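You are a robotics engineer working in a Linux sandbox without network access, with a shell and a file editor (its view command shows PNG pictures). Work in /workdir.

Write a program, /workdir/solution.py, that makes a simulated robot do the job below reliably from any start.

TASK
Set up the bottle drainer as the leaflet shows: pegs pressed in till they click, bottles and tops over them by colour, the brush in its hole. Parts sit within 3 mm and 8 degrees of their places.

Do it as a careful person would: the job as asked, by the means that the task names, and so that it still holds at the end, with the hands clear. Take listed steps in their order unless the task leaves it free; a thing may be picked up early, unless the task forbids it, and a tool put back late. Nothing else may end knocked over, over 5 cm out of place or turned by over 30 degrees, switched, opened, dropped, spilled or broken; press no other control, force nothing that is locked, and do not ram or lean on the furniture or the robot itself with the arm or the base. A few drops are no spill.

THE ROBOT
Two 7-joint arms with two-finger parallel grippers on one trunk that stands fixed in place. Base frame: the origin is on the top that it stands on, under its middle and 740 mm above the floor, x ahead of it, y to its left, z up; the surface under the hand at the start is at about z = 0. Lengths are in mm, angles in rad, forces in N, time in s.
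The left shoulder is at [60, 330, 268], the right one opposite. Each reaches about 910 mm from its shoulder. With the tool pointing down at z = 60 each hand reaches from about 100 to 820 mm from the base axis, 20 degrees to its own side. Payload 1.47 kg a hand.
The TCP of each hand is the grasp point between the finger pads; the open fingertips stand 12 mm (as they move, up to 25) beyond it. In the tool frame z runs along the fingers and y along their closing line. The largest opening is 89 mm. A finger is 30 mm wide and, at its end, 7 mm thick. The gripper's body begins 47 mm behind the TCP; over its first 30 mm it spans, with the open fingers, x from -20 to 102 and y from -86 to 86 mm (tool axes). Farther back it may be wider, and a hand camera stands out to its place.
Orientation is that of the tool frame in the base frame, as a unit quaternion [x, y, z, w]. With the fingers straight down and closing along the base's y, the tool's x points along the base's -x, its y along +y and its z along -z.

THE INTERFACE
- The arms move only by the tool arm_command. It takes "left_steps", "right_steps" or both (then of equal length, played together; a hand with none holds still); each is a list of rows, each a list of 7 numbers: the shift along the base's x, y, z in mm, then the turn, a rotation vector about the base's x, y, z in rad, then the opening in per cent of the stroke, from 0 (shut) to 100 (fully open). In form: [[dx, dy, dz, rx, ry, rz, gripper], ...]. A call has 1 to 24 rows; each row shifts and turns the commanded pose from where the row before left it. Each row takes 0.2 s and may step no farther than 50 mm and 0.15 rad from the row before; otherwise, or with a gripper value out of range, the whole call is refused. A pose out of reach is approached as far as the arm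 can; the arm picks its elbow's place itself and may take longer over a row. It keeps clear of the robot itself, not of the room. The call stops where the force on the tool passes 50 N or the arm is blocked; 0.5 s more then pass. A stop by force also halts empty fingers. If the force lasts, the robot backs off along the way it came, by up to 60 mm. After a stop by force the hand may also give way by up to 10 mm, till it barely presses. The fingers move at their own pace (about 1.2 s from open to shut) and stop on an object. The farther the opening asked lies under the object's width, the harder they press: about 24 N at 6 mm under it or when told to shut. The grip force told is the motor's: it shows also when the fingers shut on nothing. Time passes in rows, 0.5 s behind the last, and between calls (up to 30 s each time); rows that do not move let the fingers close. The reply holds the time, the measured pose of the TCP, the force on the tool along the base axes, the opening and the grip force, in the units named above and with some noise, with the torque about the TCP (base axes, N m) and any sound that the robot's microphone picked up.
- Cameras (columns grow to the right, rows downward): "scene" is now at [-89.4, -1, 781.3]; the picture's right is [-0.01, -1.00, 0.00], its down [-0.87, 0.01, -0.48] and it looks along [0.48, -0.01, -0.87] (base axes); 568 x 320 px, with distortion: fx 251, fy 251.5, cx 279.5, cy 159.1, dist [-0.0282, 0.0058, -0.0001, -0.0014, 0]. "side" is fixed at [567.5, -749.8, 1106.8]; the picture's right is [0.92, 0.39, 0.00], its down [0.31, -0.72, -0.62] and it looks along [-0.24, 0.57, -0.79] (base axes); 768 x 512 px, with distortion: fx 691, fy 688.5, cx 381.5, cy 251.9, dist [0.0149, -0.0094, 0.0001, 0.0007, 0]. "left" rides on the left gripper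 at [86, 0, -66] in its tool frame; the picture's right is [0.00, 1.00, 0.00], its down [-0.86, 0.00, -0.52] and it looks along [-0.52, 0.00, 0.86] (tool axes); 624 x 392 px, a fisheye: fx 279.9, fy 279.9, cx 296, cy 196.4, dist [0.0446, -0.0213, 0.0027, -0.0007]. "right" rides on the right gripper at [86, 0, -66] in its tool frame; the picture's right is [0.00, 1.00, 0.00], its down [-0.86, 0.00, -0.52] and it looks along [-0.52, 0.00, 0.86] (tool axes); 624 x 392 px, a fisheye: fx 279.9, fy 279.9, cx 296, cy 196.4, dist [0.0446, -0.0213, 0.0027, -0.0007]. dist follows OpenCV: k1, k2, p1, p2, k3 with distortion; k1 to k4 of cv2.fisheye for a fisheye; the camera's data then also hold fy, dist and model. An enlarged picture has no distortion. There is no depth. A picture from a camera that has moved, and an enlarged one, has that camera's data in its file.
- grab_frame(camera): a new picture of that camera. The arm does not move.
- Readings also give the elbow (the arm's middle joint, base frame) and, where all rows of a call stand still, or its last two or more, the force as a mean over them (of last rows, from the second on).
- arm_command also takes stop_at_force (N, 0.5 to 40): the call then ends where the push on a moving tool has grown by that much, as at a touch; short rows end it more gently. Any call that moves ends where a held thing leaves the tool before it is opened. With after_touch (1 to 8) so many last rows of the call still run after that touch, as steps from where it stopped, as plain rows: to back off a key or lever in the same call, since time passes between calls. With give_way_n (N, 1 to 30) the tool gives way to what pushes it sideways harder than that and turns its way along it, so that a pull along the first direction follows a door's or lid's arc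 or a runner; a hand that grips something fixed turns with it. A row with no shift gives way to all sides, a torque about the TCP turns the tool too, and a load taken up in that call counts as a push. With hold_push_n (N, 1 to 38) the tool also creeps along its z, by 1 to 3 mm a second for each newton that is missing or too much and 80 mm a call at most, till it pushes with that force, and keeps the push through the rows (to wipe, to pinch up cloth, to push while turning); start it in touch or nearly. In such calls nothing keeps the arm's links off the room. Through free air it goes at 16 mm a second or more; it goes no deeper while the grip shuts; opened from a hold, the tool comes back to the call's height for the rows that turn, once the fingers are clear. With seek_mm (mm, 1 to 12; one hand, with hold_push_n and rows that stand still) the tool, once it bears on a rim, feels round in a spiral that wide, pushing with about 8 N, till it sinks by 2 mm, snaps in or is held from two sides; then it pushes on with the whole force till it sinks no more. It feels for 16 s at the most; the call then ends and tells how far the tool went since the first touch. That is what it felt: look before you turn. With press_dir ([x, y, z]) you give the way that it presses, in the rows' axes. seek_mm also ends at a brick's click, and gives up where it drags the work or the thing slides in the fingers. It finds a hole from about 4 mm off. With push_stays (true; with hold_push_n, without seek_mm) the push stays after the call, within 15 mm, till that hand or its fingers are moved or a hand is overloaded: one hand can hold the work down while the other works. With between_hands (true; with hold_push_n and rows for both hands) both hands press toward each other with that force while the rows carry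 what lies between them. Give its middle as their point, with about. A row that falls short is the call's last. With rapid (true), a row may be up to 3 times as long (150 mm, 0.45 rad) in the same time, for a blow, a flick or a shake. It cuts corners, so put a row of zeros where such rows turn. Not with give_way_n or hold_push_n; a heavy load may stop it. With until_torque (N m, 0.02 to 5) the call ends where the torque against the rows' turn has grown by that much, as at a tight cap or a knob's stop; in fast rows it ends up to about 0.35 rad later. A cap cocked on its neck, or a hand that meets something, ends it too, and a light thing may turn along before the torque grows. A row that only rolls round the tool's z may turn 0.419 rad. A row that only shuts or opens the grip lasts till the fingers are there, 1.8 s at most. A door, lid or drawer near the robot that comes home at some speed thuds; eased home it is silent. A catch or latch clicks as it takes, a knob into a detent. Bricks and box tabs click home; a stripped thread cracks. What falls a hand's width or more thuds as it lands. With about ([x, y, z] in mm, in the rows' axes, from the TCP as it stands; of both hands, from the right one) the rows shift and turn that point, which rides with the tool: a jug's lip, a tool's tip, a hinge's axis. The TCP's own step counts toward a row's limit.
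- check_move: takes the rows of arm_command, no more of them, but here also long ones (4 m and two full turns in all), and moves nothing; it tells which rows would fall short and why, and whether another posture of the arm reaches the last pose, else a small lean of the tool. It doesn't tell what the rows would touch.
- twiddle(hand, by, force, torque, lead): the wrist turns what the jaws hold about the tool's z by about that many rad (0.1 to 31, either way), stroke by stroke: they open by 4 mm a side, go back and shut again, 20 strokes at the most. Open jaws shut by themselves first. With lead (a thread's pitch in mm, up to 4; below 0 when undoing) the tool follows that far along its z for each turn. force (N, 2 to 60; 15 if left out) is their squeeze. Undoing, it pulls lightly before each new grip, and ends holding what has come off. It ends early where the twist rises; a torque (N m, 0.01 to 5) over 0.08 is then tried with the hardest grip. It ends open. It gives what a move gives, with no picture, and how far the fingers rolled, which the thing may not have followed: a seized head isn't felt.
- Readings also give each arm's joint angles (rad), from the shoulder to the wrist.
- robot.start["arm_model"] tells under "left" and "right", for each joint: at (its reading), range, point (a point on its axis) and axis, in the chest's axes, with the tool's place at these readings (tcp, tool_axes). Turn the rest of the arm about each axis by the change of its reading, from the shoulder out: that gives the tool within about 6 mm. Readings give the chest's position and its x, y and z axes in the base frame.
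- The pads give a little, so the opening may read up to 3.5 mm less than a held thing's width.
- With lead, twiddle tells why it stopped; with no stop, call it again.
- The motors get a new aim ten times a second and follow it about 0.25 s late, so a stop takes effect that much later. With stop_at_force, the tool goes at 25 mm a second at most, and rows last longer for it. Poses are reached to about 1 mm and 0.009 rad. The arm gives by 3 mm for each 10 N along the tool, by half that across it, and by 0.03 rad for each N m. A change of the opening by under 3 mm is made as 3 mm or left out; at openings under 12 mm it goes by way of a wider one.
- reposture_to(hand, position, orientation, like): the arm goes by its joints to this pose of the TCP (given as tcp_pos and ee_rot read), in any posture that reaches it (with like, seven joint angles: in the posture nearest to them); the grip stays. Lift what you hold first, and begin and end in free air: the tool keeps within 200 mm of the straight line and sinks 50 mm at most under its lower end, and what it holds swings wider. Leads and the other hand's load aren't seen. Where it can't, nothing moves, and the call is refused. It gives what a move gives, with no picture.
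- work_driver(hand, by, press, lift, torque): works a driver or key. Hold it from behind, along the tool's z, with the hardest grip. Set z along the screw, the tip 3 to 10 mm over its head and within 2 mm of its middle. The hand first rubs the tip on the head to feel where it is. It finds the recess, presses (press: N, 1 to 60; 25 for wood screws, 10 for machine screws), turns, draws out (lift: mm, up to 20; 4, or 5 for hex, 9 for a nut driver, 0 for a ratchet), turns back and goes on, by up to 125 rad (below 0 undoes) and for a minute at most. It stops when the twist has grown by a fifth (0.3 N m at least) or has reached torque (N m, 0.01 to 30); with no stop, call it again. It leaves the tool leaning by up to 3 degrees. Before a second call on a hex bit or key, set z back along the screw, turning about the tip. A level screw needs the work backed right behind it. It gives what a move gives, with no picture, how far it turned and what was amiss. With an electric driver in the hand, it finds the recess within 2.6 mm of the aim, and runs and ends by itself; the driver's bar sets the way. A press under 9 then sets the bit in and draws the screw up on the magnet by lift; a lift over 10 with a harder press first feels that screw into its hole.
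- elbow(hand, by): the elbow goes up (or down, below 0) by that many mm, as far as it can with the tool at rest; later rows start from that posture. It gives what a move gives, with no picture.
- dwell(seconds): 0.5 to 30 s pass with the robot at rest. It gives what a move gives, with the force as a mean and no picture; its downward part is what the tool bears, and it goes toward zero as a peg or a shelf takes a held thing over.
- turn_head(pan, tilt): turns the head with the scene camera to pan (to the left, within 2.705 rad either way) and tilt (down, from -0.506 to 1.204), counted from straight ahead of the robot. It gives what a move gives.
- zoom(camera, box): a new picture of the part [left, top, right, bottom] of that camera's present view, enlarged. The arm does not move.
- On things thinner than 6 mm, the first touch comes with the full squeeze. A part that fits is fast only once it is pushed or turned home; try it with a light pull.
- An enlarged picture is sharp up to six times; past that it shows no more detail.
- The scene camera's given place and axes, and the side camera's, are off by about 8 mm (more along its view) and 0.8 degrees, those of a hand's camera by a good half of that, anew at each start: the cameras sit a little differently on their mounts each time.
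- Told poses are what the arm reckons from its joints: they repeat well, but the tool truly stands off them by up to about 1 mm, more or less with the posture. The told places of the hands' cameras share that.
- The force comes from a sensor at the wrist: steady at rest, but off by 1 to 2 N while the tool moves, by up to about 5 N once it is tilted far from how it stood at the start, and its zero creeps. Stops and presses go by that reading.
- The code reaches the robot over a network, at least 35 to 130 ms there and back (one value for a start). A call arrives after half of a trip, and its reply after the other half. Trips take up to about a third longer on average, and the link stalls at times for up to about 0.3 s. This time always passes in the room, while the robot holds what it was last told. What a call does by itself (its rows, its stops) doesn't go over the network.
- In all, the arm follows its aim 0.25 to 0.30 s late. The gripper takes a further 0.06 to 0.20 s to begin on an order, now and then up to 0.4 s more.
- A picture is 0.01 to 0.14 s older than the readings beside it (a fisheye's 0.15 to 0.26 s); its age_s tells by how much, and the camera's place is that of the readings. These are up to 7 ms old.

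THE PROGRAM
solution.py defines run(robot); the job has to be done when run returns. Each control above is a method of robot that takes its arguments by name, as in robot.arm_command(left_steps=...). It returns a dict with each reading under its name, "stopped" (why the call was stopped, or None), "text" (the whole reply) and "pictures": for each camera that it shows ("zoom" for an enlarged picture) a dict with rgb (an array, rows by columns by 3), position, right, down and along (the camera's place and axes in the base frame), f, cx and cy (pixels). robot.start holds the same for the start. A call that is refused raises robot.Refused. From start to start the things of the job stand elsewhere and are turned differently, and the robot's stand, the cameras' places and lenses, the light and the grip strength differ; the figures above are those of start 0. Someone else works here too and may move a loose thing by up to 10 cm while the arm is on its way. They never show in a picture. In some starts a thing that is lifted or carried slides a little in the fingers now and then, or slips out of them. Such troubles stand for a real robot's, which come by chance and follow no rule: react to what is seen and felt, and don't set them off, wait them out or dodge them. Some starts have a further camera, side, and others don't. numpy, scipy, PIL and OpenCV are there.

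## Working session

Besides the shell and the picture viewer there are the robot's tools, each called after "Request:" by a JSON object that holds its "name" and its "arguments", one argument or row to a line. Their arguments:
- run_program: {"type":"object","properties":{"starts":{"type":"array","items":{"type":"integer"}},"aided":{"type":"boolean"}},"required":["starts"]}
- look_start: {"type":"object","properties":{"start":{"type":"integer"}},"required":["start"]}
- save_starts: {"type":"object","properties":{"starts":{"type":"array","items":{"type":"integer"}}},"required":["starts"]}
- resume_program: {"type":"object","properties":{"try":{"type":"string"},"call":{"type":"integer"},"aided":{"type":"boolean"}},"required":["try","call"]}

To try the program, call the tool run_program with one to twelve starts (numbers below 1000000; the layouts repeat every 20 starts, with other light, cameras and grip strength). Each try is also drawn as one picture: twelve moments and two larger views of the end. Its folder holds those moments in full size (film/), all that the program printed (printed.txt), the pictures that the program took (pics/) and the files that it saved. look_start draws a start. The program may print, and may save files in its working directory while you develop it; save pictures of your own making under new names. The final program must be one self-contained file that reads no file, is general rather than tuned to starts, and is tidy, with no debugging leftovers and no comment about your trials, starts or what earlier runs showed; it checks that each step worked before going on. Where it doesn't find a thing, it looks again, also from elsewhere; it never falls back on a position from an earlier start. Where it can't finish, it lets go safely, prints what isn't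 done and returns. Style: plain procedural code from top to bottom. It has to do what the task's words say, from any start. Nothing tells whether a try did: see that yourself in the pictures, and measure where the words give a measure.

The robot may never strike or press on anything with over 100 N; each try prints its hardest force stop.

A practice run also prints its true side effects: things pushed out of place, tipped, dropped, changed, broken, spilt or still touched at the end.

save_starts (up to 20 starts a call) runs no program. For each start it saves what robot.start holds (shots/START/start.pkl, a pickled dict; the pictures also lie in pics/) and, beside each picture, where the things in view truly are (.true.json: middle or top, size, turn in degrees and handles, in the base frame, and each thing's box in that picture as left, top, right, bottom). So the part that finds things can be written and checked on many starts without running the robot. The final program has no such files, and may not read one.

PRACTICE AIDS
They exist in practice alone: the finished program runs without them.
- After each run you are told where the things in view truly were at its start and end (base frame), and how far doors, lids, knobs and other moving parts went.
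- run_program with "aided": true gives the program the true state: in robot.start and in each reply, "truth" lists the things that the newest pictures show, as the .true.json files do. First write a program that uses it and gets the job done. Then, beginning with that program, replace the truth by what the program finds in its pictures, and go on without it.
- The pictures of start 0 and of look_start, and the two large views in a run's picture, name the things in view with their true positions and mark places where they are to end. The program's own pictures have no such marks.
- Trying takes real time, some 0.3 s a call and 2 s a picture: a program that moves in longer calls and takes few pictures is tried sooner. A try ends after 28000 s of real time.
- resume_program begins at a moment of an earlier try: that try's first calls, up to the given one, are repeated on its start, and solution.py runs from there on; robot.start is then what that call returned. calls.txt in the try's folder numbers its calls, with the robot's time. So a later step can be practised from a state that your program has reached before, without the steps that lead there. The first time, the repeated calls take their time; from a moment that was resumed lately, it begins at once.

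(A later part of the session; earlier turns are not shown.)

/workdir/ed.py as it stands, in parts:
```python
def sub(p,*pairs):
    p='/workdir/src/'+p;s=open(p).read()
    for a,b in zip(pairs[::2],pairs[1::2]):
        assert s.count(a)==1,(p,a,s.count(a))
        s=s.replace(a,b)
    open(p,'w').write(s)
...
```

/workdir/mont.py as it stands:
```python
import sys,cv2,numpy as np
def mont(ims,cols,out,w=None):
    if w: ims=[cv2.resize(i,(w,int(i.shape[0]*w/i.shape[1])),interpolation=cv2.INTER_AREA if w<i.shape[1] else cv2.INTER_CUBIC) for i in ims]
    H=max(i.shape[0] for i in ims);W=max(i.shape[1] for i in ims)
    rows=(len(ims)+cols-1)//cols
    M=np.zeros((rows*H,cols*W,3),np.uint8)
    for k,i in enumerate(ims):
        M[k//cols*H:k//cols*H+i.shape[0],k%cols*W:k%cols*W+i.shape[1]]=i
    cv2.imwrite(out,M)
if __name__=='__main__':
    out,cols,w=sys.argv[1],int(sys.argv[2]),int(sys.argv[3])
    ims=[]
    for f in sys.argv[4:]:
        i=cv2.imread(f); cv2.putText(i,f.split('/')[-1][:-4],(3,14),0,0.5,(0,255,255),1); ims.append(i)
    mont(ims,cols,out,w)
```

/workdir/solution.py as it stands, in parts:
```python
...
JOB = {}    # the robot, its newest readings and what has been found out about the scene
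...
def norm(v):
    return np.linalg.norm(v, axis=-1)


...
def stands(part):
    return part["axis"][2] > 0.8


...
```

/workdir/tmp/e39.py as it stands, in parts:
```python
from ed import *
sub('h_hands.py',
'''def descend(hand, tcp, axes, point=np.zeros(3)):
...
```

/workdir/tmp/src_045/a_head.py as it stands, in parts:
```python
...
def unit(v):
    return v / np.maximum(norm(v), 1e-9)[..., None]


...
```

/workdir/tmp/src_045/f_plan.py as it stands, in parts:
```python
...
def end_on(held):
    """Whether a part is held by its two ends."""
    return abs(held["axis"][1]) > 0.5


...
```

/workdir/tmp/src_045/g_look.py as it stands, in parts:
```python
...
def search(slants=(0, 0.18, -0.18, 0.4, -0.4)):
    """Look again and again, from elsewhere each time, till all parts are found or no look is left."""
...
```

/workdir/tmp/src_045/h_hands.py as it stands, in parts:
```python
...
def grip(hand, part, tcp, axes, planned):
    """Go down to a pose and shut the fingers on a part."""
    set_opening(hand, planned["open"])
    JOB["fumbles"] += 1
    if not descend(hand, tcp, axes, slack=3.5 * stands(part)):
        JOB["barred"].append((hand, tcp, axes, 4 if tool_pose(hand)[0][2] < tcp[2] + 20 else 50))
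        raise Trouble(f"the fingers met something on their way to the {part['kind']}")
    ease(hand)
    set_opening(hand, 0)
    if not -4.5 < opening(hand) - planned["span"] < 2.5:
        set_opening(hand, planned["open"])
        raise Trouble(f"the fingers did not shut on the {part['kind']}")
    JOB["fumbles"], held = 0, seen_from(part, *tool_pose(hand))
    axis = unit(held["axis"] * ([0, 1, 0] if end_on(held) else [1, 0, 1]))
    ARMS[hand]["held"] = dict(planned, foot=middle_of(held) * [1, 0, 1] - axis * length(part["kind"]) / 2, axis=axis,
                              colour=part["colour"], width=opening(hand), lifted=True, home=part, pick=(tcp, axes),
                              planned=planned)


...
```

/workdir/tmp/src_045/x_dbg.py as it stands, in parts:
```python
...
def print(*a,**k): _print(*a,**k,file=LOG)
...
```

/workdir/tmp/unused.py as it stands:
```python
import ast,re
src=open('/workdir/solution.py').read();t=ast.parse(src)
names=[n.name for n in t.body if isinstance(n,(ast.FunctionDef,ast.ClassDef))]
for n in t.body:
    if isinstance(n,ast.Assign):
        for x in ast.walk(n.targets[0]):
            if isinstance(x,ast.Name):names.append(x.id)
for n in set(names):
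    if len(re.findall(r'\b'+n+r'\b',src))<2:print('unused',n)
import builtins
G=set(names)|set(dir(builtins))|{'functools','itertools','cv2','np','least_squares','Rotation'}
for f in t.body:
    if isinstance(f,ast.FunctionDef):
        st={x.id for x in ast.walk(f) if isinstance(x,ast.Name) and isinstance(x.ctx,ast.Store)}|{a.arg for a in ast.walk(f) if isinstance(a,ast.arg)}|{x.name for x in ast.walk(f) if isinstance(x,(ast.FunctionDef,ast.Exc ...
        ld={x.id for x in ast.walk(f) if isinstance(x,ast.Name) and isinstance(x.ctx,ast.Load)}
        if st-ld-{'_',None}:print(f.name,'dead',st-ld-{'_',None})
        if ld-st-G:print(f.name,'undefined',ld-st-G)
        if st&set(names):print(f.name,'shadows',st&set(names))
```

```bash
cd /workdir && cat > tmp/gstat.py <<'EOF'
from dev import *
import re,collections
S=collections.defaultdict(lambda:[0,0,[]])
for f in sorted(glob.glob('runs/0*/log.txt')):
    r=int(f[5:8])
    if r not in (27,28,29,32,37,43,44,45): continue
    for l in open(f):
        m=re.search(r' grip \(\w+,pe short peg m\[([^\]]*)\] a\[([^\]]*)\].*short peg m\[([^\]]*)\] a\[([^\]]*)\] s0.00\) (.*)',l)
        if not m: continue
        a=np.array(m[2].split(),float)
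        if a[2]>50 or 'met something' in m[5]: continue
        c=np.array(m[3].split(),float);ax=unit(np.array(m[4].split(),float))
        held=dict(kind='short peg',foot=c-20*ax,axis=ax)
        if end_on(held): key=('end',0,0)
        else:
            hs=np.arange(0,40,.5);line=held['foot']+hs[:,None]*ax;ok=(abs(line[:,0])<15)&(line[:,2]<25.2)
            key=(round(np.degrees(np.arctan2(ax[2],ax[0]))),float(hs[ok].min()),float(hs[ok].max()))
        bad='RAISED' in m[5];S[key][bad]+=1
        if bad:S[key][2].append(f[5:17])
for k in sorted(S,key=str): print(k,S[k])
EOF
./py tmp/gstat.py; grep -B12 -m1 "descend.*False" runs/045_start167/log.txt | cut -c1-260 | tail -8; sed -n 212,219p runs/045_start167/calls.txt; grep -h "TEXT" runs/045_start167/log.txt | cut -c1-250 | head -12
```

```text
('end', 0, 0) [15, 0, []]
(-116, 19.0, 34.5) [1, 0, []]
(-116, 28.5, 39.5) [6, 0, []]
(-124, 21.0, 34.0) [17, 0, []]
(-124, 22.5, 35.5) [1, 0, []]
(-124, 24.0, 36.5) [5, 0, []]
(-124, 25.5, 38.5) [1, 0, []]
(-124, 27.0, 39.5) [4, 0, []]
(-132, 22.5, 34.5) [12, 0, []]
(-132, 24.5, 36.0) [1, 0, []]
(-140, 0.0, 5.0) [1, 0, []]
(-140, 0.0, 7.0) [1, 0, []]
(-140, 0.5, 6.5) [1, 0, []]
(-140, 12.5, 18.5) [1, 0, []]
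(-140, 24.0, 36.0) [10, 0, []]
(-140, 25.5, 37.5) [1, 0, []]
(-140, 27.0, 39.0) [1, 0, []]
(-160, 0.0, 8.0) [1, 0, []]
(-160, 15.5, 25.0) [1, 0, []]
(-160, 3.0, 22.0) [1, 0, []]
(-180, 12.5, 39.5) [1, 0, []]
(-20, 0.0, 8.0) [1, 0, []]
(-20, 0.0, 9.0) [4, 0, []]
(-20, 1.0, 20.0) [2, 0, []]
(-20, 3.0, 22.0) [1, 0, []]
(-20, 31.5, 39.5) [2, 0, []]
(-20, 5.5, 24.0) [2, 0, []]
(-20, 7.5, 26.0) [1, 1, ['037_start112']]
(-23, 21.5, 38.0) [8, 1, ['027_start40/']]
(-30, 23.5, 37.5) [2, 0, []]
(-30, 25.0, 39.0) [5, 0, []]
(-38, 23.5, 35.5) [8, 0, []]
(-38, 25.0, 37.0) [12, 1, ['045_start171']]
(-38, 26.5, 38.5) [3, 0, []]
(-38, 28.0, 39.5) [2, 0, []]
(-40, 0.0, 5.0) [1, 0, []]
(-40, 12.5, 18.5) [1, 0, []]
(-40, 16.5, 22.5) [1, 0, []]
(-40, 26.5, 32.5) [1, 0, []]
(-40, 7.0, 19.0) [1, 0, []]
(0, 12.5, 39.5) [1, 0, []]
(0, 18.5, 39.5) [2, 0, []]
(0, 20.5, 39.5) [1, 0, []]
(140, 11.5, 17.5) [1, 0, []]
(140, 7.0, 19.0) [1, 0, []]
(40, 1.5, 7.5) [3, 0, []]
(40, 11.0, 23.0) [3, 0, []]
(40, 11.5, 17.5) [1, 0, []]
(40, 13.0, 25.0) [2, 0, []]
(40, 13.5, 19.5) [2, 0, []]
(40, 15.5, 21.5) [1, 0, []]
(40, 7.0, 19.0) [1, 0, []]
(40, 9.0, 21.0) [2, 0, []]
  362 #203 release (left) -> pe long peg m[387.  140.5  64.5] a[  1.  -0. 100.] s0.00
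  366 #206 install (left,2) -> True
  366 #206 fill (2) -> True
  366 #206 PLAN pe short peg m[261.3 326.1  24. ] a[ -0.  -0. 100.] s1.00 left cost 0.8 w24 pick ([261.3 326.1  46.7],yaw-30/t0) place ([213.5 115.   55.7],yaw-60/t0) 
  372 #209 photo 28 left
  376 #212 photo 29 left
  376 #212 close_look (pe short peg m[261.3 326.1  24. ] a[ -0.  -0. 100.] s1.00,left,[261.3 326.1  46.7],yaw-30/t0,[261.3 326.1 150.2],[-1.  -1.5  0.9  2.9  0.9  1.7 -1.4]) -> pe short peg m[261.5 325.9  24.1] a[ -0.   0. 100.] s1.00
  386 #217 descend (left,[261.5 325.9  46.7],yaw-30/t0) -> False
212 376.3 s zoom
213 378.3 s arm_command
214 379.1 s arm_command
215 383.3 s arm_command
216 384.2 s arm_command
217 386.4 s arm_command
218 387.7 s arm_command
219 388.9 s arm_command
   10 #7   TEXT grab_frame taken
   10 #8   TEXT zoom 2.19 times; it has an f, cx and cy of its own
  482 #260   TEXT arm_command stopped in row 6 (left hand): the force on the tool changed by as much as was asked; the commanded pose now lies on the row's line, as far along as the tool got
  705 #379   TEXT arm_command stopped in row 5 (left hand): the force on the tool changed by as much as was asked; the commanded pose now lies on the row's line, as far along as the tool got
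  900 #514   TEXT arm_command stopped in row 7 (right hand): the force on the tool changed by as much as was asked; the commanded pose now lies on the row's line, as far along as the tool got
  908 #520   TEXT arm_command right hand out of reach, approached as far as the arm can: row 4 (row 4: the arm is stretched; short by 20.0 mm and 0.0 rad)
 1080 #643   TEXT arm_command stopped in row 7 (right hand): the force on the tool changed by as much as was asked; the commanded pose now lies on the row's line, as far along as the tool got
 1099 #658   TEXT arm_command stopped in row 5 (right hand): the force on the tool changed by as much as was asked; the commanded pose now lies on the row's line, as far along as the tool got
 1122 #678   TEXT arm_command stopped in row 6 (right hand): the force on the tool changed by as much as was asked; the commanded pose now lies on the row's line, as far along as the tool got
 1199 #728   TEXT arm_command stopped in row 7 (right hand): the force on the tool changed by as much as was asked; the commanded pose now lies on the row's line, as far along as the tool got
 1217 #741   TEXT arm_command stopped in row 7 (right hand): the force on the tool changed by as much as was asked; the commanded pose now lies on the row's line, as far along as the tool got
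 1297 #791   TEXT arm_command stopped in row 7 (right hand): the force on the tool changed by as much as was asked; the commanded pose now lies on the row's line, as far along as the tool got
```

```bash
cd /workdir && ./py - <<'EOF'
from ed import *
sub('h_hands.py','''    JOB["fumbles"] += 1
''','''    JOB["fumbles"] += not stands(part)
''')
EOF
./build.sh && python3 tmp/unused.py; awk 'length>120' solution.py | wc -l; grep -nE "open\(|pickle|truth|DBG|import " solution.py; diff tmp/solution_042.py solution.py; md5sum solution.py; rm -rf tmp/src_046; cp -r src tmp/src_046; cp solution.py tmp/solution_046.py
```

```text
unused run
misplaced dead {'hand'}
0
7:import functools
8:import itertools
10:import cv2
11:import numpy as np
12:from scipy.optimize import least_squares
13:from scipy.spatial.transform import Rotation
703a704,712
> def refit_part(pics, part, doubt):
>     """Fit a known part anew; a weak fit may have caught on a neighbour's edge, and is begun again at the best shift."""
>     fits, shifts = [fit_part(pics, part, doubt)], level_grid([0, 0], 8, 1, 0).reshape(-1, 3)
>     if fits[0]["score"] < 0.85:
>         shift = shifts[sum(scan(pic, part, shifts, 1.0) for pic in pics).argmax()]
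>         fits.append(fit_part(pics, dict(part, foot=part["foot"] + shift), doubt))
>     return max(fits, key=lambda fit: fit["score"])
> 
> 
778c787
<             seen = fit_part(pics, part, 1)
---
>             seen = refit_part(pics, part, 1)
899a909,914
> def grasp_points(held):
>     """Points on the gripper that is open for a part, and on its fingertips where they are to shut on it."""
>     shut = gripper_points(round(held["span"]))
>     return np.vstack([gripper_points(round(held["open"])), shut[shut[:, 2] > fingertip(held["span"]) - 12]])
> 
> 
1156c1171
<         pick = easiest(hand, placings(held, part), maps, points, level, best["cost"] - cost)
---
>         pick = easiest(hand, placings(held, part), maps, grasp_points(held), level, best["cost"] - cost)
1401,1402c1416,1417
<     for kind in ("base", "tray"):
<         if kind in JOB and norm(JOB[kind]["foot"] - place) < 110:
---
>     for kind, near in (("base", 110), ("tray", 175)):
>         if kind in JOB and norm(JOB[kind]["foot"] - place) < near:
1535c1550
<     seen = fit_part(pics, part, 0.3)
---
>     seen = refit_part(pics, part, 0.3)
1552c1567
<     JOB["fumbles"] += 1
---
>     JOB["fumbles"] += not stands(part)
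1572,1578c1587,1598
<     if seen:
<         spin = turn([0, 0, 0 if stands(part) else azimuth(seen["axis"]) - azimuth(part["axis"])])
<         JOB["hints"].insert(0, middle_of(seen))
<         grip(hand, seen, middle_of(seen) + spin @ (tcp - middle_of(part)), spin @ axes, plan["held"])
<         JOB["hints"].pop(0)
<         rise(hand)
<     return bool(seen)
---
>     if not seen:
>         return False
>     spin = turn([0, 0, 0 if stands(part) else azimuth(seen["axis"]) - azimuth(part["axis"])])
>     tcp, axes = middle_of(seen) + spin @ (tcp - middle_of(part)), spin @ axes
>     if depth_in(height_map(0), grasp_points(plan["held"]), tcp, axes) > 1.5:
>         JOB["loose"].append(seen)
>         return False
>     JOB["hints"].insert(0, middle_of(seen))
>     grip(hand, seen, tcp, axes, plan["held"])
>     JOB["hints"].pop(0)
>     rise(hand)
>     return True
0fc4abbfcddcc2836273cb968a0654cc  solution.py
```

Request:
{"name": "run_program", "arguments": {
  "starts": [175,176,177,178,179,180,181,182,183,184,185,186]
}}

```text
start 175: the program ran to its end; ended at 1375 s after 918 calls; force stops 0; side effects: none; picture: runs/046_start175/film.png
truly, at the start (base frame, mm): drainer base middle [298.0, 134.0, 14.0], turned 35.0 degrees; pink baby bottle middle [357.0, -201.0, 57.0], turned -91.0 degrees; pink bottle top middle [446.0, -114.0, 30.0], turned -91.0 degrees; green baby bottle middle [445.0, -202.0, 57.0], turned -91.0 degrees; green bottle top middle [64.0, -129.0, 26.0], turned -55.0 degrees; blue baby bottle middle [277.0, -184.0, 57.0], turned -81.0 degrees; blue bottle top middle [359.0, -113.0, 30.0], turned -91.0 degrees; teat brush middle [443.0, 443.0, 79.0], turned -85.0 degrees; long peg middle [353.0, 490.0,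 54.0], turned -85.0 degrees; long peg middle [358.0, 435.0, 54.0], turned -85.0 degrees; long peg middle [363.0, 380.0, 54.0], turned -85.0 degrees; short peg middle [297.0, 516.0, 11.0], turned 7.0 degrees; short peg middle [291.0, 442.0, 11.0], turned -102.0 degrees; short peg middle [273.0, 372.0, 24.0], turned -85.0 degrees; drainer leaflet middle [615.0, 135.0, 133.0], turned -90.0 degrees; grey tray middle [348.0, 434.0, 13.0], turned -85.0 degrees
truly, at the end (base frame, mm): drainer base middle [295.0, 137.0, 14.0], turned 34.0 degrees; pink baby bottle middle [184.0, 105.0, 80.0], turned -91.0 degrees; pink bottle top middle [227.0, 42.0, 53.0], turned -45.0 degrees; green baby bottle middle [250.0, 150.0, 80.0], turned -122.0 degrees; green bottle top middle [293.0, 88.0, 53.0], turned -115.0 degrees; blue baby bottle middle [315.0, 195.0, 80.0], turned 6.0 degrees; blue bottle top middle [360.0, 133.0, 53.0], turned 30.0 degrees; teat brush middle [394.0, 205.0, 82.0], turned -87.0 degrees; long peg middle [250.0, 150.0, 63.0], turned -81.0 degrees; long peg middle [316.0, 195.0, 63.0], turned -85.0 degrees; long peg middle [184.0, 105.0, 63.0], turned -84.0 degrees; short peg middle [359.0, 133.0, 33.0], turned -41.0 degrees; short peg middle [293.0, 87.0, 33.0], turned -14.0 degrees; short peg middle [227.0, 42.0, 34.0], turned 167.0 degrees; glass brush middle [350.0, -635.0, 99.0], turned -90.0 degrees; steel beaker middle [265.0, -635.0, 57.0], turned -90.0 degrees
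short peg in hole 6: the short peg is not where it was
short peg in hole 6: the fingers met something on their way to the short peg
The drainer is set up.

start 176: the program ran to its end; ended at 1353 s after 830 calls; force stops 0; side effects: none; picture: runs/046_start176/film.png
truly, at the start (base frame, mm): drainer base middle [294.0, 60.0, 14.0], turned -3.0 degrees; pink baby bottle middle [342.0, -275.0, 57.0], turned -92.0 degrees; pink bottle top middle [433.0, -190.0, 30.0], turned -92.0 degrees; green baby bottle middle [430.0, -278.0, 57.0], turned -92.0 degrees; green bottle top middle [124.0, -172.0, 26.0], turned -69.0 degrees; blue baby bottle middle [177.0, -257.0, 53.0], turned -7.0 degrees; blue bottle top middle [345.0, -187.0, 30.0], turned -92.0 degrees; teat brush middle [444.0, 387.0, 79.0], turned -88.0 degrees; long peg middle [357.0, 438.0, 54.0], turned -88.0 degrees; long peg middle [359.0, 384.0, 54.0], turned -88.0 degrees; long peg middle [361.0, 329.0, 54.0], turned -88.0 degrees; short peg middle [316.0, 455.0, 11.0], turned 178.0 degrees; short peg middle [322.0, 344.0, 11.0], turned -132.0 degrees; short peg middle [271.0, 325.0, 24.0], turned -88.0 degrees; drainer leaflet middle [613.0, 126.0, 133.0], turned -91.0 degrees; grey tray middle [349.0, 383.0, 13.0], turned -88.0 degrees
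truly, at the end (base frame, mm): drainer base middle [291.0, 64.0, 14.0], turned -4.0 degrees; pink baby bottle middle [184.0, 107.0, 80.0], turned -93.0 degrees; pink bottle top middle [179.0, 30.0, 53.0], turned 43.0 degrees; green baby bottle middle [263.0, 101.0, 80.0], turned -168.0 degrees; green bottle top middle [260.0, 25.0, 53.0], turned 156.0 degrees; blue baby bottle middle [343.0, 95.0, 80.0], turned -7.0 degrees; blue bottle top middle [339.0, 20.0, 53.0], turned -166.0 degrees; teat brush middle [411.0, 56.0, 82.0], turned -88.0 degrees; long peg middle [264.0, 101.0, 63.0], turned 167.0 degrees; long peg middle [343.0, 96.0, 63.0], turned -88.0 degrees; long peg middle [184.0, 106.0, 63.0], turned -89.0 degrees; short peg middle [259.0, 25.0, 33.0], turned -14.0 degrees; short peg middle [339.0, 21.0, 33.0], turned -91.0 degrees; short peg middle [179.0, 31.0, 34.0], turned -132.0 degrees; glass brush middle [350.0, -685.0, 99.0], turned -90.0 degrees; steel beaker middle [265.0, -685.0, 57.0], turned -90.0 degrees
The drainer is set up.

start 177: the program ran to its end; ended at 1421 s after 945 calls; force stops 0; side effects: none; picture: runs/046_start177/film.png
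truly, at the start (base frame, mm): drainer base middle [293.0, 79.0, 14.0], turned -125.0 degrees; pink baby bottle middle [356.0, -253.0, 57.0], turned -91.0 degrees; pink bottle top middle [445.0, -166.0, 30.0], turned -91.0 degrees; green baby bottle middle [444.0, -254.0, 57.0], turned -91.0 degrees; green bottle top middle [250.0, -154.0, 30.0], turned 82.0 degrees; blue baby bottle middle [163.0, -209.0, 53.0], turned 80.0 degrees; blue bottle top middle [357.0, -165.0, 30.0], turned -91.0 degrees; teat brush middle [434.0, 389.0, 79.0], turned -87.0 degrees; long peg middle [345.0, 439.0, 54.0], turned -87.0 degrees; long peg middle [349.0, 384.0, 54.0], turned -87.0 degrees; long peg middle [352.0, 329.0, 54.0], turned -87.0 degrees; short peg middle [223.0, 429.0, 11.0], turned -58.0 degrees; short peg middle [278.0, 382.0, 11.0], turned -79.0 degrees; short peg middle [262.0, 324.0, 24.0], turned -87.0 degrees; grey tray middle [339.0, 383.0, 13.0], turned -87.0 degrees; cream tray middle [357.0, -209.0, 6.0], turned -91.0 degrees
truly, at the end (base frame, mm): drainer base middle [287.0, 83.0, 14.0], turned -124.0 degrees; pink baby bottle middle [378.0, 153.0, 80.0], turned -92.0 degrees; pink bottle top middle [316.0, 198.0, 53.0], turned 15.0 degrees; green baby bottle middle [333.0, 87.0, 80.0], turned -135.0 degrees; green bottle top middle [271.0, 131.0, 53.0], turned 74.0 degrees; blue baby bottle middle [288.0, 21.0, 80.0], turned 80.0 degrees; blue bottle top middle [225.0, 64.0, 53.0], turned -16.0 degrees; teat brush middle [219.0, -15.0, 82.0], turned 61.0 degrees; long peg middle [333.0, 88.0, 63.0], turned -80.0 degrees; long peg middle [288.0, 22.0, 63.0], turned -89.0 degrees; long peg middle [379.0, 154.0, 63.0], turned -87.0 degrees;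 short peg middle [271.0, 131.0, 33.0], turned 91.0 degrees; short peg middle [225.0, 65.0, 34.0], turned -177.0 degrees; short peg middle [316.0, 197.0, 33.0], turned -132.0 degrees; glass brush middle [350.0, -685.0, 99.0], turned -90.0 degrees; steel beaker middle [265.0, -685.0, 57.0], turned -90.0 degrees
The drainer is set up.

start 178: the program ran to its end; ended at 1400 s after 924 calls; force stops 0; side effects: none; picture: runs/046_start178/film.png
truly, at the start (base frame, mm): drainer base middle [309.0, 87.0, 14.0], turned 108.0 degrees; pink baby bottle middle [340.0, -254.0, 57.0], turned -90.0 degrees; pink bottle top middle [428.0, -166.0, 30.0], turned -90.0 degrees; green baby bottle middle [428.0, -254.0, 57.0], turned -90.0 degrees; green bottle top middle [167.0, -189.0, 26.0], turned 170.0 degrees; blue baby bottle middle [227.0, -288.0, 57.0], turned 41.0 degrees; blue bottle top middle [340.0, -166.0, 30.0], turned -90.0 degrees; teat brush middle [439.0, 392.0, 79.0], turned -85.0 degrees; long peg middle [349.0, 438.0, 54.0], turned -85.0 degrees; long peg middle [354.0, 384.0, 54.0], turned -85.0 degrees; long peg middle [359.0, 329.0, 54.0], turned -85.0 degrees; short peg middle [234.0, 390.0, 11.0], turned -151.0 degrees; short peg middle [264.0, 375.0, 24.0], turned -85.0 degrees; short peg middle [270.0, 320.0, 24.0], turned -85.0 degrees; grey tray middle [344.0, 383.0, 13.0], turned -85.0 degrees; drainer leaflet middle [610.0, 87.0, 133.0], turned -89.0 degrees
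truly, at the end (base frame, mm): drainer base middle [304.0, 91.0, 14.0], turned 108.0 degrees; pink baby bottle middle [304.0, -24.0, 80.0], turned -88.0 degrees; pink bottle top middle [376.0, -1.0, 53.0], turned 180.0 degrees; green baby bottle middle [278.0, 51.0, 80.0], turned -1.0 degrees; green bottle top middle [351.0, 77.0, 53.0], turned 170.0 degrees; blue baby bottle middle [255.0, 128.0, 80.0], turned 116.0 degrees; blue bottle top middle [327.0, 152.0, 53.0], turned -135.0 degrees; teat brush middle [267.0, 205.0, 82.0], turned -131.0 degrees; long peg middle [280.0, 52.0, 63.0], turned -83.0 degrees; long peg middle [254.0, 128.0, 63.0], turned -175.0 degrees; long peg middle [305.0, -24.0, 63.0], turned -84.0 degrees; short peg middle [327.0, 151.0, 33.0], turned 20.0 degrees; short peg middle [352.0, 75.0, 33.0], turned -83.0 degrees; short peg middle [377.0, -1.0, 33.0], turned -72.0 degrees; glass brush middle [350.0, -685.0, 99.0], turned -90.0 degrees; steel beaker middle [265.0, -685.0, 57.0], turned -90.0 degrees
short peg in hole 6: the fingers did not shut on the short peg
green top: the fingers met something on their way to the top
The drainer is set up.

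start 179: the program ran to its end; ended at 1308 s after 869 calls; force stops 0; side effects: none; picture: runs/046_start179/film.png
truly, at the start (base frame, mm): drainer base middle [249.0, 32.0, 14.0], turned 42.0 degrees; pink baby bottle middle [290.0, -304.0, 57.0], turned -90.0 degrees; pink bottle top middle [378.0, -216.0, 30.0], turned -90.0 degrees; green baby bottle middle [378.0, -304.0, 57.0], turned -90.0 degrees; green bottle top middle [58.0, -226.0, 26.0], turned -87.0 degrees; blue baby bottle middle [206.0, -333.0, 57.0], turned -141.0 degrees; blue bottle top middle [290.0, -216.0, 30.0], turned -90.0 degrees; teat brush middle [385.0, 337.0, 79.0], turned -92.0 degrees; long peg middle [302.0, 395.0, 54.0], turned -92.0 degrees; long peg middle [300.0, 340.0, 54.0], turned -92.0 degrees; long peg middle [298.0, 286.0, 54.0], turned -92.0 degrees; short peg middle [217.0, 380.0, 11.0], turned 168.0 degrees; short peg middle [181.0, 319.0, 11.0], turned -163.0 degrees; short peg middle [208.0, 289.0, 24.0], turned -92.0 degrees; drainer leaflet middle [555.0, 2.0, 133.0], turned -90.0 degrees; cream tray middle [290.0, -260.0, 6.0], turned -90.0 degrees
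truly, at the end (base frame, mm): drainer base middle [247.0, 35.0, 14.0], turned 41.0 degrees; pink baby bottle middle [140.0, -11.0, 80.0], turned -91.0 degrees; pink bottle top middle [191.0, -68.0, 53.0], turned -165.0 degrees; green baby bottle middle [200.0, 41.0, 80.0], turned 75.0 degrees; green bottle top middle [251.0, -15.0, 53.0], turned -177.0 degrees; blue baby bottle middle [261.0, 96.0, 80.0], turned -128.0 degrees; blue bottle top middle [311.0, 38.0, 53.0], turned -120.0 degrees; teat brush middle [337.0, 114.0, 82.0], turned -93.0 degrees; long peg middle [200.0, 42.0, 63.0], turned 134.0 degrees; long peg middle [261.0, 95.0, 63.0], turned -94.0 degrees; long peg middle [140.0, -10.0, 64.0], turned -91.0 degrees; short peg middle [310.0, 38.0, 33.0], turned -105.0 degrees; short peg middle [250.0, -15.0, 34.0], turned 15.0 degrees; short peg middle [190.0, -68.0, 34.0], turned -92.0 degrees; glass brush middle [300.0, -735.0, 99.0], turned -90.0 degrees; yellow tea towel middle [238.0, -537.0, 28.0], its own corners [[235.0, -580.0, 1.0], [206.0, -658.0, 1.0], [288.0, -542.0, 1.0], [284.0, -403.0, 1.0]], 19% lying open
The drainer is set up.

start 180: the program ran to its end; ended at 1480 s after 962 calls; force stops 0; side effects: none; picture: runs/046_start180/film.png
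truly, at the start (base frame, mm): drainer base middle [294.0, -50.0, 14.0], turned -176.0 degrees; pink baby bottle middle [347.0, -344.0, 57.0], turned -78.0 degrees; pink bottle top middle [414.0, -239.0, 30.0], turned -78.0 degrees; green baby bottle middle [433.0, -325.0, 57.0], turned -78.0 degrees; green bottle top middle [214.0, -265.0, 30.0], turned -129.0 degrees; blue baby bottle middle [241.0, -365.0, 57.0], turned 169.0 degrees; blue bottle top middle [328.0, -258.0, 30.0], turned -78.0 degrees; teat brush middle [446.0, 292.0, 79.0], turned -87.0 degrees; long peg middle [358.0, 343.0, 54.0], turned -87.0 degrees; long peg middle [361.0, 288.0, 54.0], turned -87.0 degrees; long peg middle [363.0, 233.0, 54.0], turned -87.0 degrees; short peg middle [253.0, 364.0, 11.0], turned -19.0 degrees; short peg middle [225.0, 310.0, 11.0], turned 104.0 degrees; short peg middle [273.0, 229.0, 24.0], turned -87.0 degrees; grey tray middle [351.0, 288.0, 13.0], turned -87.0 degrees; cream tray middle [338.0, -301.0, 6.0], turned -78.0 degrees
truly, at the end (base frame, mm): drainer base middle [293.0, -49.0, 14.0], turned -176.0 degrees; pink baby bottle middle [404.0, -77.0, 80.0], turned -79.0 degrees; pink bottle top middle [400.0, -2.0, 53.0], turned -77.0 degrees; green baby bottle middle [324.0, -83.0, 80.0], turned -94.0 degrees; green bottle top middle [320.0, -6.0, 53.0], turned -99.0 degrees; blue baby bottle middle [245.0, -87.0, 80.0], turned 169.0 degrees; blue bottle top middle [241.0, -12.0, 53.0], turned -32.0 degrees; teat brush middle [172.0, -56.0, 82.0], turned -42.0 degrees; long peg middle [325.0, -83.0, 63.0], turned -28.0 degrees; long peg middle [245.0, -88.0, 63.0], turned -87.0 degrees; long peg middle [405.0, -78.0, 64.0], turned -88.0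 degrees; short peg middle [240.0, -12.0, 33.0], turned 89.0 degrees; short peg middle [320.0, -7.0, 33.0], turned 74.0 degrees; short peg middle [400.0, -2.0, 33.0], turned -102.0 degrees; yellow tea towel middle [288.0, -587.0, 28.0], its own corners [[285.0, -630.0, 1.0], [256.0, -708.0, 1.0], [338.0, -592.0, 1.0], [334.0, -452.0, 1.0]], 19% lying open; orange t-shirt middle [158.0, 714.0, 32.0], its own corners (two of the hem, then the upper outer ends) [[71.0, 706.0, 2.0], [144.0, 719.0, 1.0], [204.0, 616.0, 1.0], [100.0, 790.0, 1.0]], the middle of its top edge [246.0, 691.0, 2.0], 21% lying open
short peg in hole 6: the short peg cannot be carried there
While clearing up: the short peg cannot be carried there
While clearing up: the short peg cannot be carried there
The drainer is set up.

start 181: the program ran to its end; ended at 1238 s after 784 calls; force stops 0; side effects: none; picture: runs/046_start181/film.png
truly, at the start (base frame, mm): drainer base middle [385.0, 42.0, 14.0], turned -88.0 degrees; pink baby bottle middle [337.0, -326.0, 57.0], turned -86.0 degrees; pink bottle top middle [418.0, -232.0, 30.0], turned -86.0 degrees; green baby bottle middle [425.0, -320.0, 57.0], turned -86.0 degrees; green bottle top middle [230.0, -233.0, 30.0], turned 75.0 degrees; blue baby bottle middle [225.0, -321.0, 57.0], turned 107.0 degrees; blue bottle top middle [330.0, -238.0, 30.0], turned -86.0 degrees; teat brush middle [435.0, 330.0, 79.0], turned -90.0 degrees; long peg middle [350.0, 385.0, 54.0], turned -90.0 degrees; long peg middle [350.0, 330.0, 54.0], turned -90.0 degrees; long peg middle [350.0, 275.0, 54.0], turned -90.0 degrees; short peg middle [260.0, 385.0, 24.0], turned -90.0 degrees; short peg middle [257.0, 357.0, 11.0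], turned -45.0 degrees; short peg middle [260.0, 275.0, 24.0], turned -90.0 degrees; drainer leaflet middle [609.0, 22.0, 133.0], turned -88.0 degrees; grey tray middle [340.0, 330.0, 13.0], turned -90.0 degrees
truly, at the end (base frame, mm): drainer base middle [381.0, 45.0, 14.0], turned -87.0 degrees; pink baby bottle middle [412.0, 155.0, 80.0], turned -87.0 degrees; pink bottle top middle [336.0, 152.0, 53.0], turned -26.0 degrees; green baby bottle middle [416.0, 76.0, 80.0], turned -86.0 degrees; green bottle top middle [339.0, 74.0, 53.0], turned -165.0 degrees; blue baby bottle middle [419.0, -3.0, 80.0], turned -148.0 degrees; blue bottle top middle [344.0, -7.0, 53.0], turned 4.0 degrees; teat brush middle [386.0, -74.0, 82.0], turned -165.0 degrees; long peg middle [416.0, 76.0, 63.0], turned -90.0 degrees; long peg middle [419.0, -3.0, 63.0], turned -90.0 degrees; long peg middle [412.0, 156.0, 63.0], turned -89.0 degrees; short peg middle [340.0, 73.0, 33.0], turned 135.0 degrees; short peg middle [343.0, -7.0, 33.0], turned 122.0 degrees; short peg middle [336.0, 153.0, 33.0], turned -16.0 degrees; glass brush middle [350.0, -735.0, 99.0], turned -90.0 degrees; yellow tea towel middle [288.0, -537.0, 28.0], its own corners [[285.0, -580.0, 1.0], [256.0, -658.0, 1.0], [338.0, -542.0, 1.0], [334.0, -402.0, 1.0]], 19% lying open
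The drainer is set up.

start 182: the program ran to its end; ended at 1266 s after 822 calls; force stops 0; side effects: none; picture: runs/046_start182/film.png
truly, at the start (base frame, mm): drainer base middle [278.0, 49.0, 14.0], turned -132.0 degrees; pink baby bottle middle [293.0, -311.0, 57.0], turned -90.0 degrees; pink bottle top middle [381.0, -224.0, 30.0], turned -90.0 degrees; green baby bottle middle [381.0, -312.0, 57.0], turned -90.0 degrees; green bottle top middle [119.0, -233.0, 26.0], turned 71.0 degrees; blue baby bottle middle [182.0, -343.0, 57.0], turned -4.0 degrees; blue bottle top middle [293.0, -223.0, 30.0], turned -90.0 degrees; teat brush middle [385.0, 330.0, 79.0], turned -90.0 degrees; long peg middle [300.0, 385.0, 54.0], turned -90.0 degrees; long peg middle [300.0, 330.0, 54.0], turned -90.0 degrees; long peg middle [300.0, 275.0, 54.0], turned -90.0 degrees; short peg middle [255.0, 370.0, 11.0], turned 132.0 degrees; short peg middle [210.0, 330.0, 24.0], turned -90.0 degrees; short peg middle [210.0, 275.0, 24.0], turned -90.0 degrees; drainer leaflet middle [559.0, 4.0, 133.0], turned -89.0 degrees; grey tray middle [290.0, 330.0, 13.0], turned -90.0 degrees
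truly, at the end (base frame, mm): drainer base middle [273.0, 54.0, 14.0], turned -132.0 degrees; pink baby bottle middle [373.0, 113.0, 80.0], turned -90.0 degrees; pink bottle top middle [316.0, 163.0, 53.0], turned 90.0 degrees; green baby bottle middle [319.0, 51.0, 80.0], turned -135.0 degrees; green bottle top middle [262.0, 104.0, 53.0], turned -169.0 degrees; blue baby bottle middle [267.0, -6.0, 80.0], turned 56.0 degrees; blue bottle top middle [209.0, 45.0, 53.0], turned -15.0 degrees; teat brush middle [193.0, -34.0, 82.0], turned -90.0 degrees; long peg middle [320.0, 53.0, 63.0], turned -110.0 degrees; long peg middle [266.0, -7.0, 63.0], turned 122.0 degrees; long peg middle [373.0, 112.0, 64.0], turned -90.0 degrees; short peg middle [210.0, 44.0, 33.0], turned -150.0 degrees; short peg middle [263.0, 103.0, 33.0], turned -91.0 degrees; short peg middle [317.0, 163.0, 33.0], turned -90.0 degrees; glass brush middle [300.0, -735.0, 99.0], turned -90.0 degrees; yellow tea towel middle [238.0, -537.0, 28.0], its own corners [[235.0, -580.0, 1.0], [206.0, -658.0, 1.0], [288.0, -542.0, 1.0], [284.0, -402.0, 1.0]], 19% lying open
The drainer is set up.

start 183: the program ran to its end; ended at 1381 s after 892 calls; force stops 0; side effects: none; picture: runs/046_start183/film.png
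truly, at the start (base frame, mm): drainer base middle [288.0, 90.0, 14.0], turned -94.0 degrees; pink baby bottle middle [357.0, -258.0, 57.0], turned -84.0 degrees; pink bottle top middle [436.0, -162.0, 30.0], turned -84.0 degrees; green baby bottle middle [445.0, -249.0, 57.0], turned -84.0 degrees; green bottle top middle [261.0, -180.0, 30.0], turned -84.0 degrees; blue baby bottle middle [101.0, -231.0, 53.0], turned 35.0 degrees; blue bottle top middle [348.0, -171.0, 30.0], turned -84.0 degrees; teat brush middle [435.0, 380.0, 79.0], turned -90.0 degrees; long peg middle [350.0, 435.0, 54.0], turned -90.0 degrees; long peg middle [350.0, 380.0, 54.0], turned -90.0 degrees; long peg middle [350.0, 325.0, 54.0], turned -90.0 degrees; short peg middle [308.0, 431.0, 11.0], turned -110.0 degrees; short peg middle [223.0, 363.0, 11.0], turned -42.0 degrees; short peg middle [260.0, 325.0, 24.0], turned -90.0 degrees; grey tray middle [340.0, 380.0, 13.0], turned -90.0 degrees; drainer leaflet middle [615.0, 85.0, 133.0], turned -90.0 degrees
truly, at the end (base frame, mm): drainer base middle [284.0, 92.0, 14.0], turned -93.0 degrees; pink baby bottle middle [326.0, 199.0, 80.0], turned -76.0 degrees; pink bottle top middle [251.0, 205.0, 53.0], turned -39.0 degrees; green baby bottle middle [323.0, 119.0, 80.0], turned -83.0 degrees; green bottle top middle [246.0, 124.0, 53.0], turned 21.0 degrees; blue baby bottle middle [318.0, 40.0, 80.0], turned -100.0 degrees; blue bottle top middle [242.0, 44.0, 53.0], turned 15.0 degrees; teat brush middle [278.0, -27.0, 82.0], turned -90.0 degrees; long peg middle [322.0, 120.0, 63.0], turned -111.0 degrees; long peg middle [318.0, 40.0, 63.0], turned -89.0 degrees; long peg middle [327.0, 200.0, 63.0], turned -89.0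 degrees; short peg middle [246.0, 125.0, 33.0], turned -137.0 degrees; short peg middle [241.0, 45.0, 33.0], turned -105.0 degrees; short peg middle [251.0, 204.0, 34.0], turned -90.0 degrees; glass brush middle [350.0, -685.0, 99.0], turned -90.0 degrees; steel beaker middle [265.0, -685.0, 57.0], turned -90.0 degrees
The drainer is set up.

start 184: the program ran to its end; ended at 1224 s after 821 calls; force stops 0; side effects: none; picture: runs/046_start184/film.png
truly, at the start (base frame, mm): drainer base middle [279.0, 21.0, 14.0], turned -112.0 degrees; pink baby bottle middle [290.0, -304.0, 57.0], turned -90.0 degrees; pink bottle top middle [378.0, -216.0, 30.0], turned -90.0 degrees; green baby bottle middle [378.0, -304.0, 57.0], turned -90.0 degrees; green bottle top middle [184.0, -206.0, 30.0], turned 178.0 degrees; blue baby bottle middle [175.0, -296.0, 57.0], turned 111.0 degrees; blue bottle top middle [290.0, -216.0, 30.0], turned -90.0 degrees; teat brush middle [387.0, 338.0, 79.0], turned -87.0 degrees; long peg middle [300.0, 389.0, 54.0], turned -87.0 degrees; long peg middle [302.0, 334.0, 54.0], turned -87.0 degrees; long peg middle [305.0, 279.0, 54.0], turned -87.0 degrees; short peg middle [249.0, 354.0, 11.0], turned 102.0 degrees; short peg middle [212.0, 330.0, 24.0], turned -87.0 degrees; short peg middle [215.0, 275.0, 24.0], turned -87.0 degrees; drainer leaflet middle [560.0, 72.0, 133.0], turned -92.0 degrees; cream tray middle [290.0, -260.0, 6.0], turned -90.0 degrees
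truly, at the end (base frame, mm): drainer base middle [271.0, 28.0, 14.0], turned -111.0 degrees; pink baby bottle middle [344.0, 118.0, 80.0], turned -90.0 degrees; pink bottle top middle [273.0, 145.0, 53.0], turned 90.0 degrees; green baby bottle middle [315.0, 43.0, 80.0], turned -30.0 degrees; green bottle top middle [244.0, 70.0, 53.0], turned -92.0 degrees; blue baby bottle middle [288.0, -32.0, 80.0], turned 125.0 degrees; blue bottle top middle [215.0, -3.0, 53.0], turned 15.0 degrees; teat brush middle [228.0, -84.0, 82.0], turned -87.0 degrees; long peg middle [316.0, 43.0, 63.0], turned 153.0 degrees; long peg middle [287.0, -31.0, 63.0], turned -116.0 degrees; long peg middle [344.0, 118.0, 64.0], turned -86.0 degrees; short peg middle [216.0, -4.0, 33.0], turned -135.0 degrees; short peg middle [245.0, 70.0, 33.0], turned -87.0 degrees; short peg middle [273.0, 145.0, 34.0], turned -118.0 degrees; glass brush middle [300.0, -735.0, 99.0], turned -90.0 degrees; yellow tea towel middle [238.0, -537.0, 28.0], its own corners [[235.0, -580.0, 1.0], [206.0, -658.0, 1.0], [288.0, -542.0, 1.0], [284.0, -402.0, 1.0]], 19% lying open
The drainer is set up.

start 185: the program ran to its end; ended at 1290 s after 860 calls; force stops 0; side effects: none; picture: runs/046_start185/film.png
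truly, at the start (base frame, mm): drainer base middle [278.0, 177.0, 14.0], turned -13.0 degrees; pink baby bottle middle [291.0, -194.0, 57.0], turned -94.0 degrees; pink bottle top middle [385.0, -112.0, 30.0], turned -94.0 degrees; green baby bottle middle [379.0, -200.0, 57.0], turned -94.0 degrees; green bottle top middle [219.0, -87.0, 30.0], turned 139.0 degrees; blue baby bottle middle [32.0, -196.0, 53.0], turned -178.0 degrees; blue bottle top middle [297.0, -106.0, 30.0], turned -94.0 degrees; teat brush middle [383.0, 425.0, 79.0], turned -87.0 degrees; long peg middle [295.0, 476.0, 54.0], turned -87.0 degrees; long peg middle [298.0, 421.0, 54.0], turned -87.0 degrees; long peg middle [301.0, 366.0, 54.0], turned -87.0 degrees; short peg middle [171.0, 482.0, 11.0], turned 169.0 degrees; short peg middle [208.0, 416.0, 24.0], turned -87.0 degrees; short peg middle [211.0, 361.0, 24.0], turned -87.0 degrees; drainer leaflet middle [562.0, 147.0, 133.0], turned -89.0 degrees; orange t-shirt middle [109.0, 864.0, 32.0], its own corners (two of the hem, then the upper outer ends) [[21.0, 856.0, 2.0], [94.0, 869.0, 1.0], [154.0, 766.0, 1.0], [50.0, 940.0, 1.0]], the middle of its top edge [196.0, 841.0, 2.0], 21% lying open
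truly, at the end (base frame, mm): drainer base middle [272.0, 180.0, 14.0], turned -13.0 degrees; pink baby bottle middle [173.0, 241.0, 80.0], turned -168.0 degrees; pink bottle top middle [154.0, 166.0, 53.0], turned -4.0 degrees; green baby bottle middle [251.0, 223.0, 80.0], turned 11.0 degrees; green bottle top middle [233.0, 147.0, 53.0], turned 125.0 degrees; blue baby bottle middle [329.0, 203.0, 80.0], turned -102.0 degrees; blue bottle top middle [313.0, 129.0, 53.0], turned 162.0 degrees; teat brush middle [389.0, 152.0, 82.0], turned -132.0 degrees; long peg middle [173.0, 240.0, 63.0], turned 169.0 degrees; long peg middle [329.0, 203.0, 63.0], turned -87.0 degrees; long peg middle [251.0, 222.0, 63.0], turned -87.0 degrees; short peg middle [311.0, 129.0, 34.0], turned -106.0 degrees; short peg middle [156.0, 166.0, 33.0], turned -165.0 degrees; short peg middle [234.0, 148.0, 33.0], turned -148.0 degrees; glass brush middle [300.0, -635.0, 99.0], turned -90.0 degrees; steel beaker middle [215.0, -635.0, 57.0], turned -90.0 degrees
blue top: the fingers did not shut on the top
The drainer is set up.

start 186: the program ran to its end; ended at 1294 s after 903 calls; force stops 0; side effects: none; picture: runs/046_start186/film.png
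truly, at the start (base frame, mm): drainer base middle [280.0, -67.0, 14.0], turned 6.0 degrees; pink baby bottle middle [356.0, -347.0, 57.0], turned -89.0 degrees; pink bottle top middle [443.0, -258.0, 30.0], turned -89.0 degrees; green baby bottle middle [444.0, -346.0, 57.0], turned -89.0 degrees; green bottle top middle [267.0, -260.0, 30.0], turned -89.0 degrees; blue baby bottle middle [177.0, -359.0, 53.0], turned 113.0 degrees; blue bottle top middle [355.0, -259.0, 30.0], turned -89.0 degrees; teat brush middle [444.0, 285.0, 79.0], turned -88.0 degrees; long peg middle [356.0, 336.0, 54.0], turned -88.0 degrees; long peg middle [359.0, 281.0, 54.0], turned -88.0 degrees; long peg middle [361.0, 226.0, 54.0], turned -88.0 degrees; short peg middle [328.0, 319.0, 11.0], turned -72.0 degrees; short peg middle [289.0, 267.0, 11.0], turned 45.0 degrees; short peg middle [271.0, 223.0, 24.0], turned -88.0 degrees; cream tray middle [356.0, -303.0, 6.0], turned -89.0 degrees; drainer leaflet middle [615.0, -15.0, 133.0], turned -90.0 degrees
truly, at the end (base frame, mm): drainer base middle [278.0, -64.0, 14.0], turned 5.0 degrees; pink baby bottle middle [166.0, -38.0, 80.0], turned -89.0 degrees; pink bottle top middle [172.0, -113.0, 53.0], turned 76.0 degrees; green baby bottle middle [245.0, -31.0, 80.0], turned -90.0 degrees; green bottle top middle [253.0, -107.0, 53.0], turned -164.0 degrees; blue baby bottle middle [326.0, -23.0, 80.0], turned 113.0 degrees; blue bottle top middle [332.0, -99.0, 53.0], turned -149.0 degrees; teat brush middle [397.0, -52.0, 82.0], turned -28.0 degrees; long peg middle [245.0, -30.0, 63.0], turned -29.0 degrees; long peg middle [324.0, -23.0, 63.0], turned -88.0 degrees; long peg middle [165.0, -38.0, 63.0], turned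 -88.0 degrees; short peg middle [252.0, -106.0, 34.0], turned -31.0 degrees; short peg middle [331.0, -99.0, 33.0], turned -14.0 degrees; short peg middle [172.0, -113.0, 33.0], turned -88.0 degrees; yellow tea towel middle [288.0, -587.0, 28.0], its own corners [[285.0, -630.0, 1.0], [256.0, -708.0, 1.0], [338.0, -592.0, 1.0], [334.0, -452.0, 1.0]], 19% lying open; orange t-shirt middle [158.0, 714.0, 32.0], its own corners (two of the hem, then the upper outer ends) [[71.0, 706.0, 2.0], [144.0, 719.0, 1.0], [204.0, 616.0, 1.0], [100.0, 790.0, 1.0]], the middle of its top edge [246.0, 691.0, 2.0], 21% lying open
short peg in hole 6: the right hand does not get over that place
The drainer is set up.
```

```bash
cd /workdir; md5sum solution.py runs/046_start175/solution.py; cat > tmp/meas.py <<'EOF'
import numpy as np
# base x,y,yaw | pink,green,blue bottle | pink,green,blue top | brush | 3 long | 3 short   (true end places, run 046)
D={175:[295,137,34,184,105,250,150,315,195,227,42,293,88,360,133,394,205,250,150,316,195,184,105,359,133,293,87,227,42],
176:[291,64,-4,184,107,263,101,343,95,179,30,260,25,339,20,411,56,264,101,343,96,184,106,259,25,339,21,179,31],
177:[287,83,-124,378,153,333,87,288,21,316,198,271,131,225,64,219,-15,333,88,288,22,379,154,271,131,225,65,316,197],
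178:[304,91,108,304,-24,278,51,255,128,376,-1,351,77,327,152,267,205,280,52,254,128,305,-24,327,151,352,75,377,-1],
179:[247,35,41,140,-11,200,41,261,96,191,-68,251,-15,311,38,337,114,200,42,261,95,140,-10,310,38,250,-15,190,-68],
180:[293,-49,-176,404,-77,324,-83,245,-87,400,-2,320,-6,241,-12,172,-56,325,-83,245,-88,405,-78,240,-12,320,-7,400,-2],
181:[381,45,-87,412,155,416,76,419,-3,336,152,339,74,344,-7,386,-74,416,76,419,-3,412,156,340,73,343,-7,336,153],
182:[273,54,-132,373,113,319,51,267,-6,316,163,262,104,209,45,193,-34,320,53,266,-7,373,112,210,44,263,103,317,163],
183:[284,92,-93,326,199,323,119,318,40,251,205,246,124,242,44,278,-27,322,120,318,40,327,200,246,125,241,45,251,204],
184:[271,28,-111,344,118,315,43,288,-32,273,145,244,70,215,-3,228,-84,316,43,287,-31,344,118,216,-4,245,70,273,145],
185:[272,180,-13,173,241,251,223,329,203,154,166,233,147,313,129,389,152,173,240,329,203,251,222,311,129,156,166,234,148],
186:[278,-64,5,166,-38,245,-31,326,-23,172,-113,253,-107,332,-99,397,-52,245,-30,324,-23,165,-38,252,-106,331,-99,172,-113]}
H=np.array([(x,y) for y in (36,-40) for x in (-110,-30,50)]+[(120,0)])
for s,v in D.items():
    a=np.radians(v[2]);P=(np.reshape(v[3:],(-1,2))-v[:2])@np.array([[np.cos(a),-np.sin(a)],[np.sin(a),np.cos(a)]])
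    off=np.linalg.norm(P[:7]-H,axis=1);pegs=[np.linalg.norm(P[7+k:10+k,None]-H[k:k+3],axis=2).min(0).max() for k in (0,3)]
    print(s,'bottles/tops/brush %.1f'%off.max(),'pegs %.1f'%max(pegs))
EOF
./py tmp/meas.py; ./py - <<'EOF'
import cv2,glob,numpy as np
ims=[]
for d in sorted(glob.glob('/workdir/runs/046_*')):
    im=cv2.imread(sorted(glob.glob(d+'/film/*.png'))[-1]) if glob.glob(d+'/film/*.png') else cv2.imread(sorted(glob.glob(d+'/film/*'))[-1])
    h,w=im.shape[:2];im=cv2.resize(im[int(.18*h):int(.85*h),int(.25*w):int(.78*w)],(420,300),interpolation=cv2.INTER_CUBIC)
    cv2.putText(im,d[-3:],(4,18),0,.6,(0,255,255),2);ims.append(im)
cv2.imwrite('/workdir/tmp/m.png',np.vstack([np.hstack(ims[i:i+4]) for i in (0,4,8)]))
EOF
ls runs/046_start175/film | tail -3
```

```text
0fc4abbfcddcc2836273cb968a0654cc  solution.py
0fc4abbfcddcc2836273cb968a0654cc  runs/046_start175/solution.py
175 bottles/tops/brush 1.7 pegs 1.2
176 bottles/tops/brush 2.1 pegs 1.6
177 bottles/tops/brush 1.7 pegs 1.4
178 bottles/tops/brush 2.2 pegs 1.4
179 bottles/tops/brush 1.7 pegs 1.1
180 bottles/tops/brush 1.9 pegs 0.8
181 bottles/tops/brush 1.9 pegs 1.1
182 bottles/tops/brush 1.6 pegs 0.8
183 bottles/tops/brush 1.8 pegs 1.3
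184 bottles/tops/brush 1.5 pegs 0.7
185 bottles/tops/brush 1.8 pegs 1.1
186 bottles/tops/brush 1.6 pegs 1.0
09_1012s.png
10_1185s.png
11_1375s.png
```

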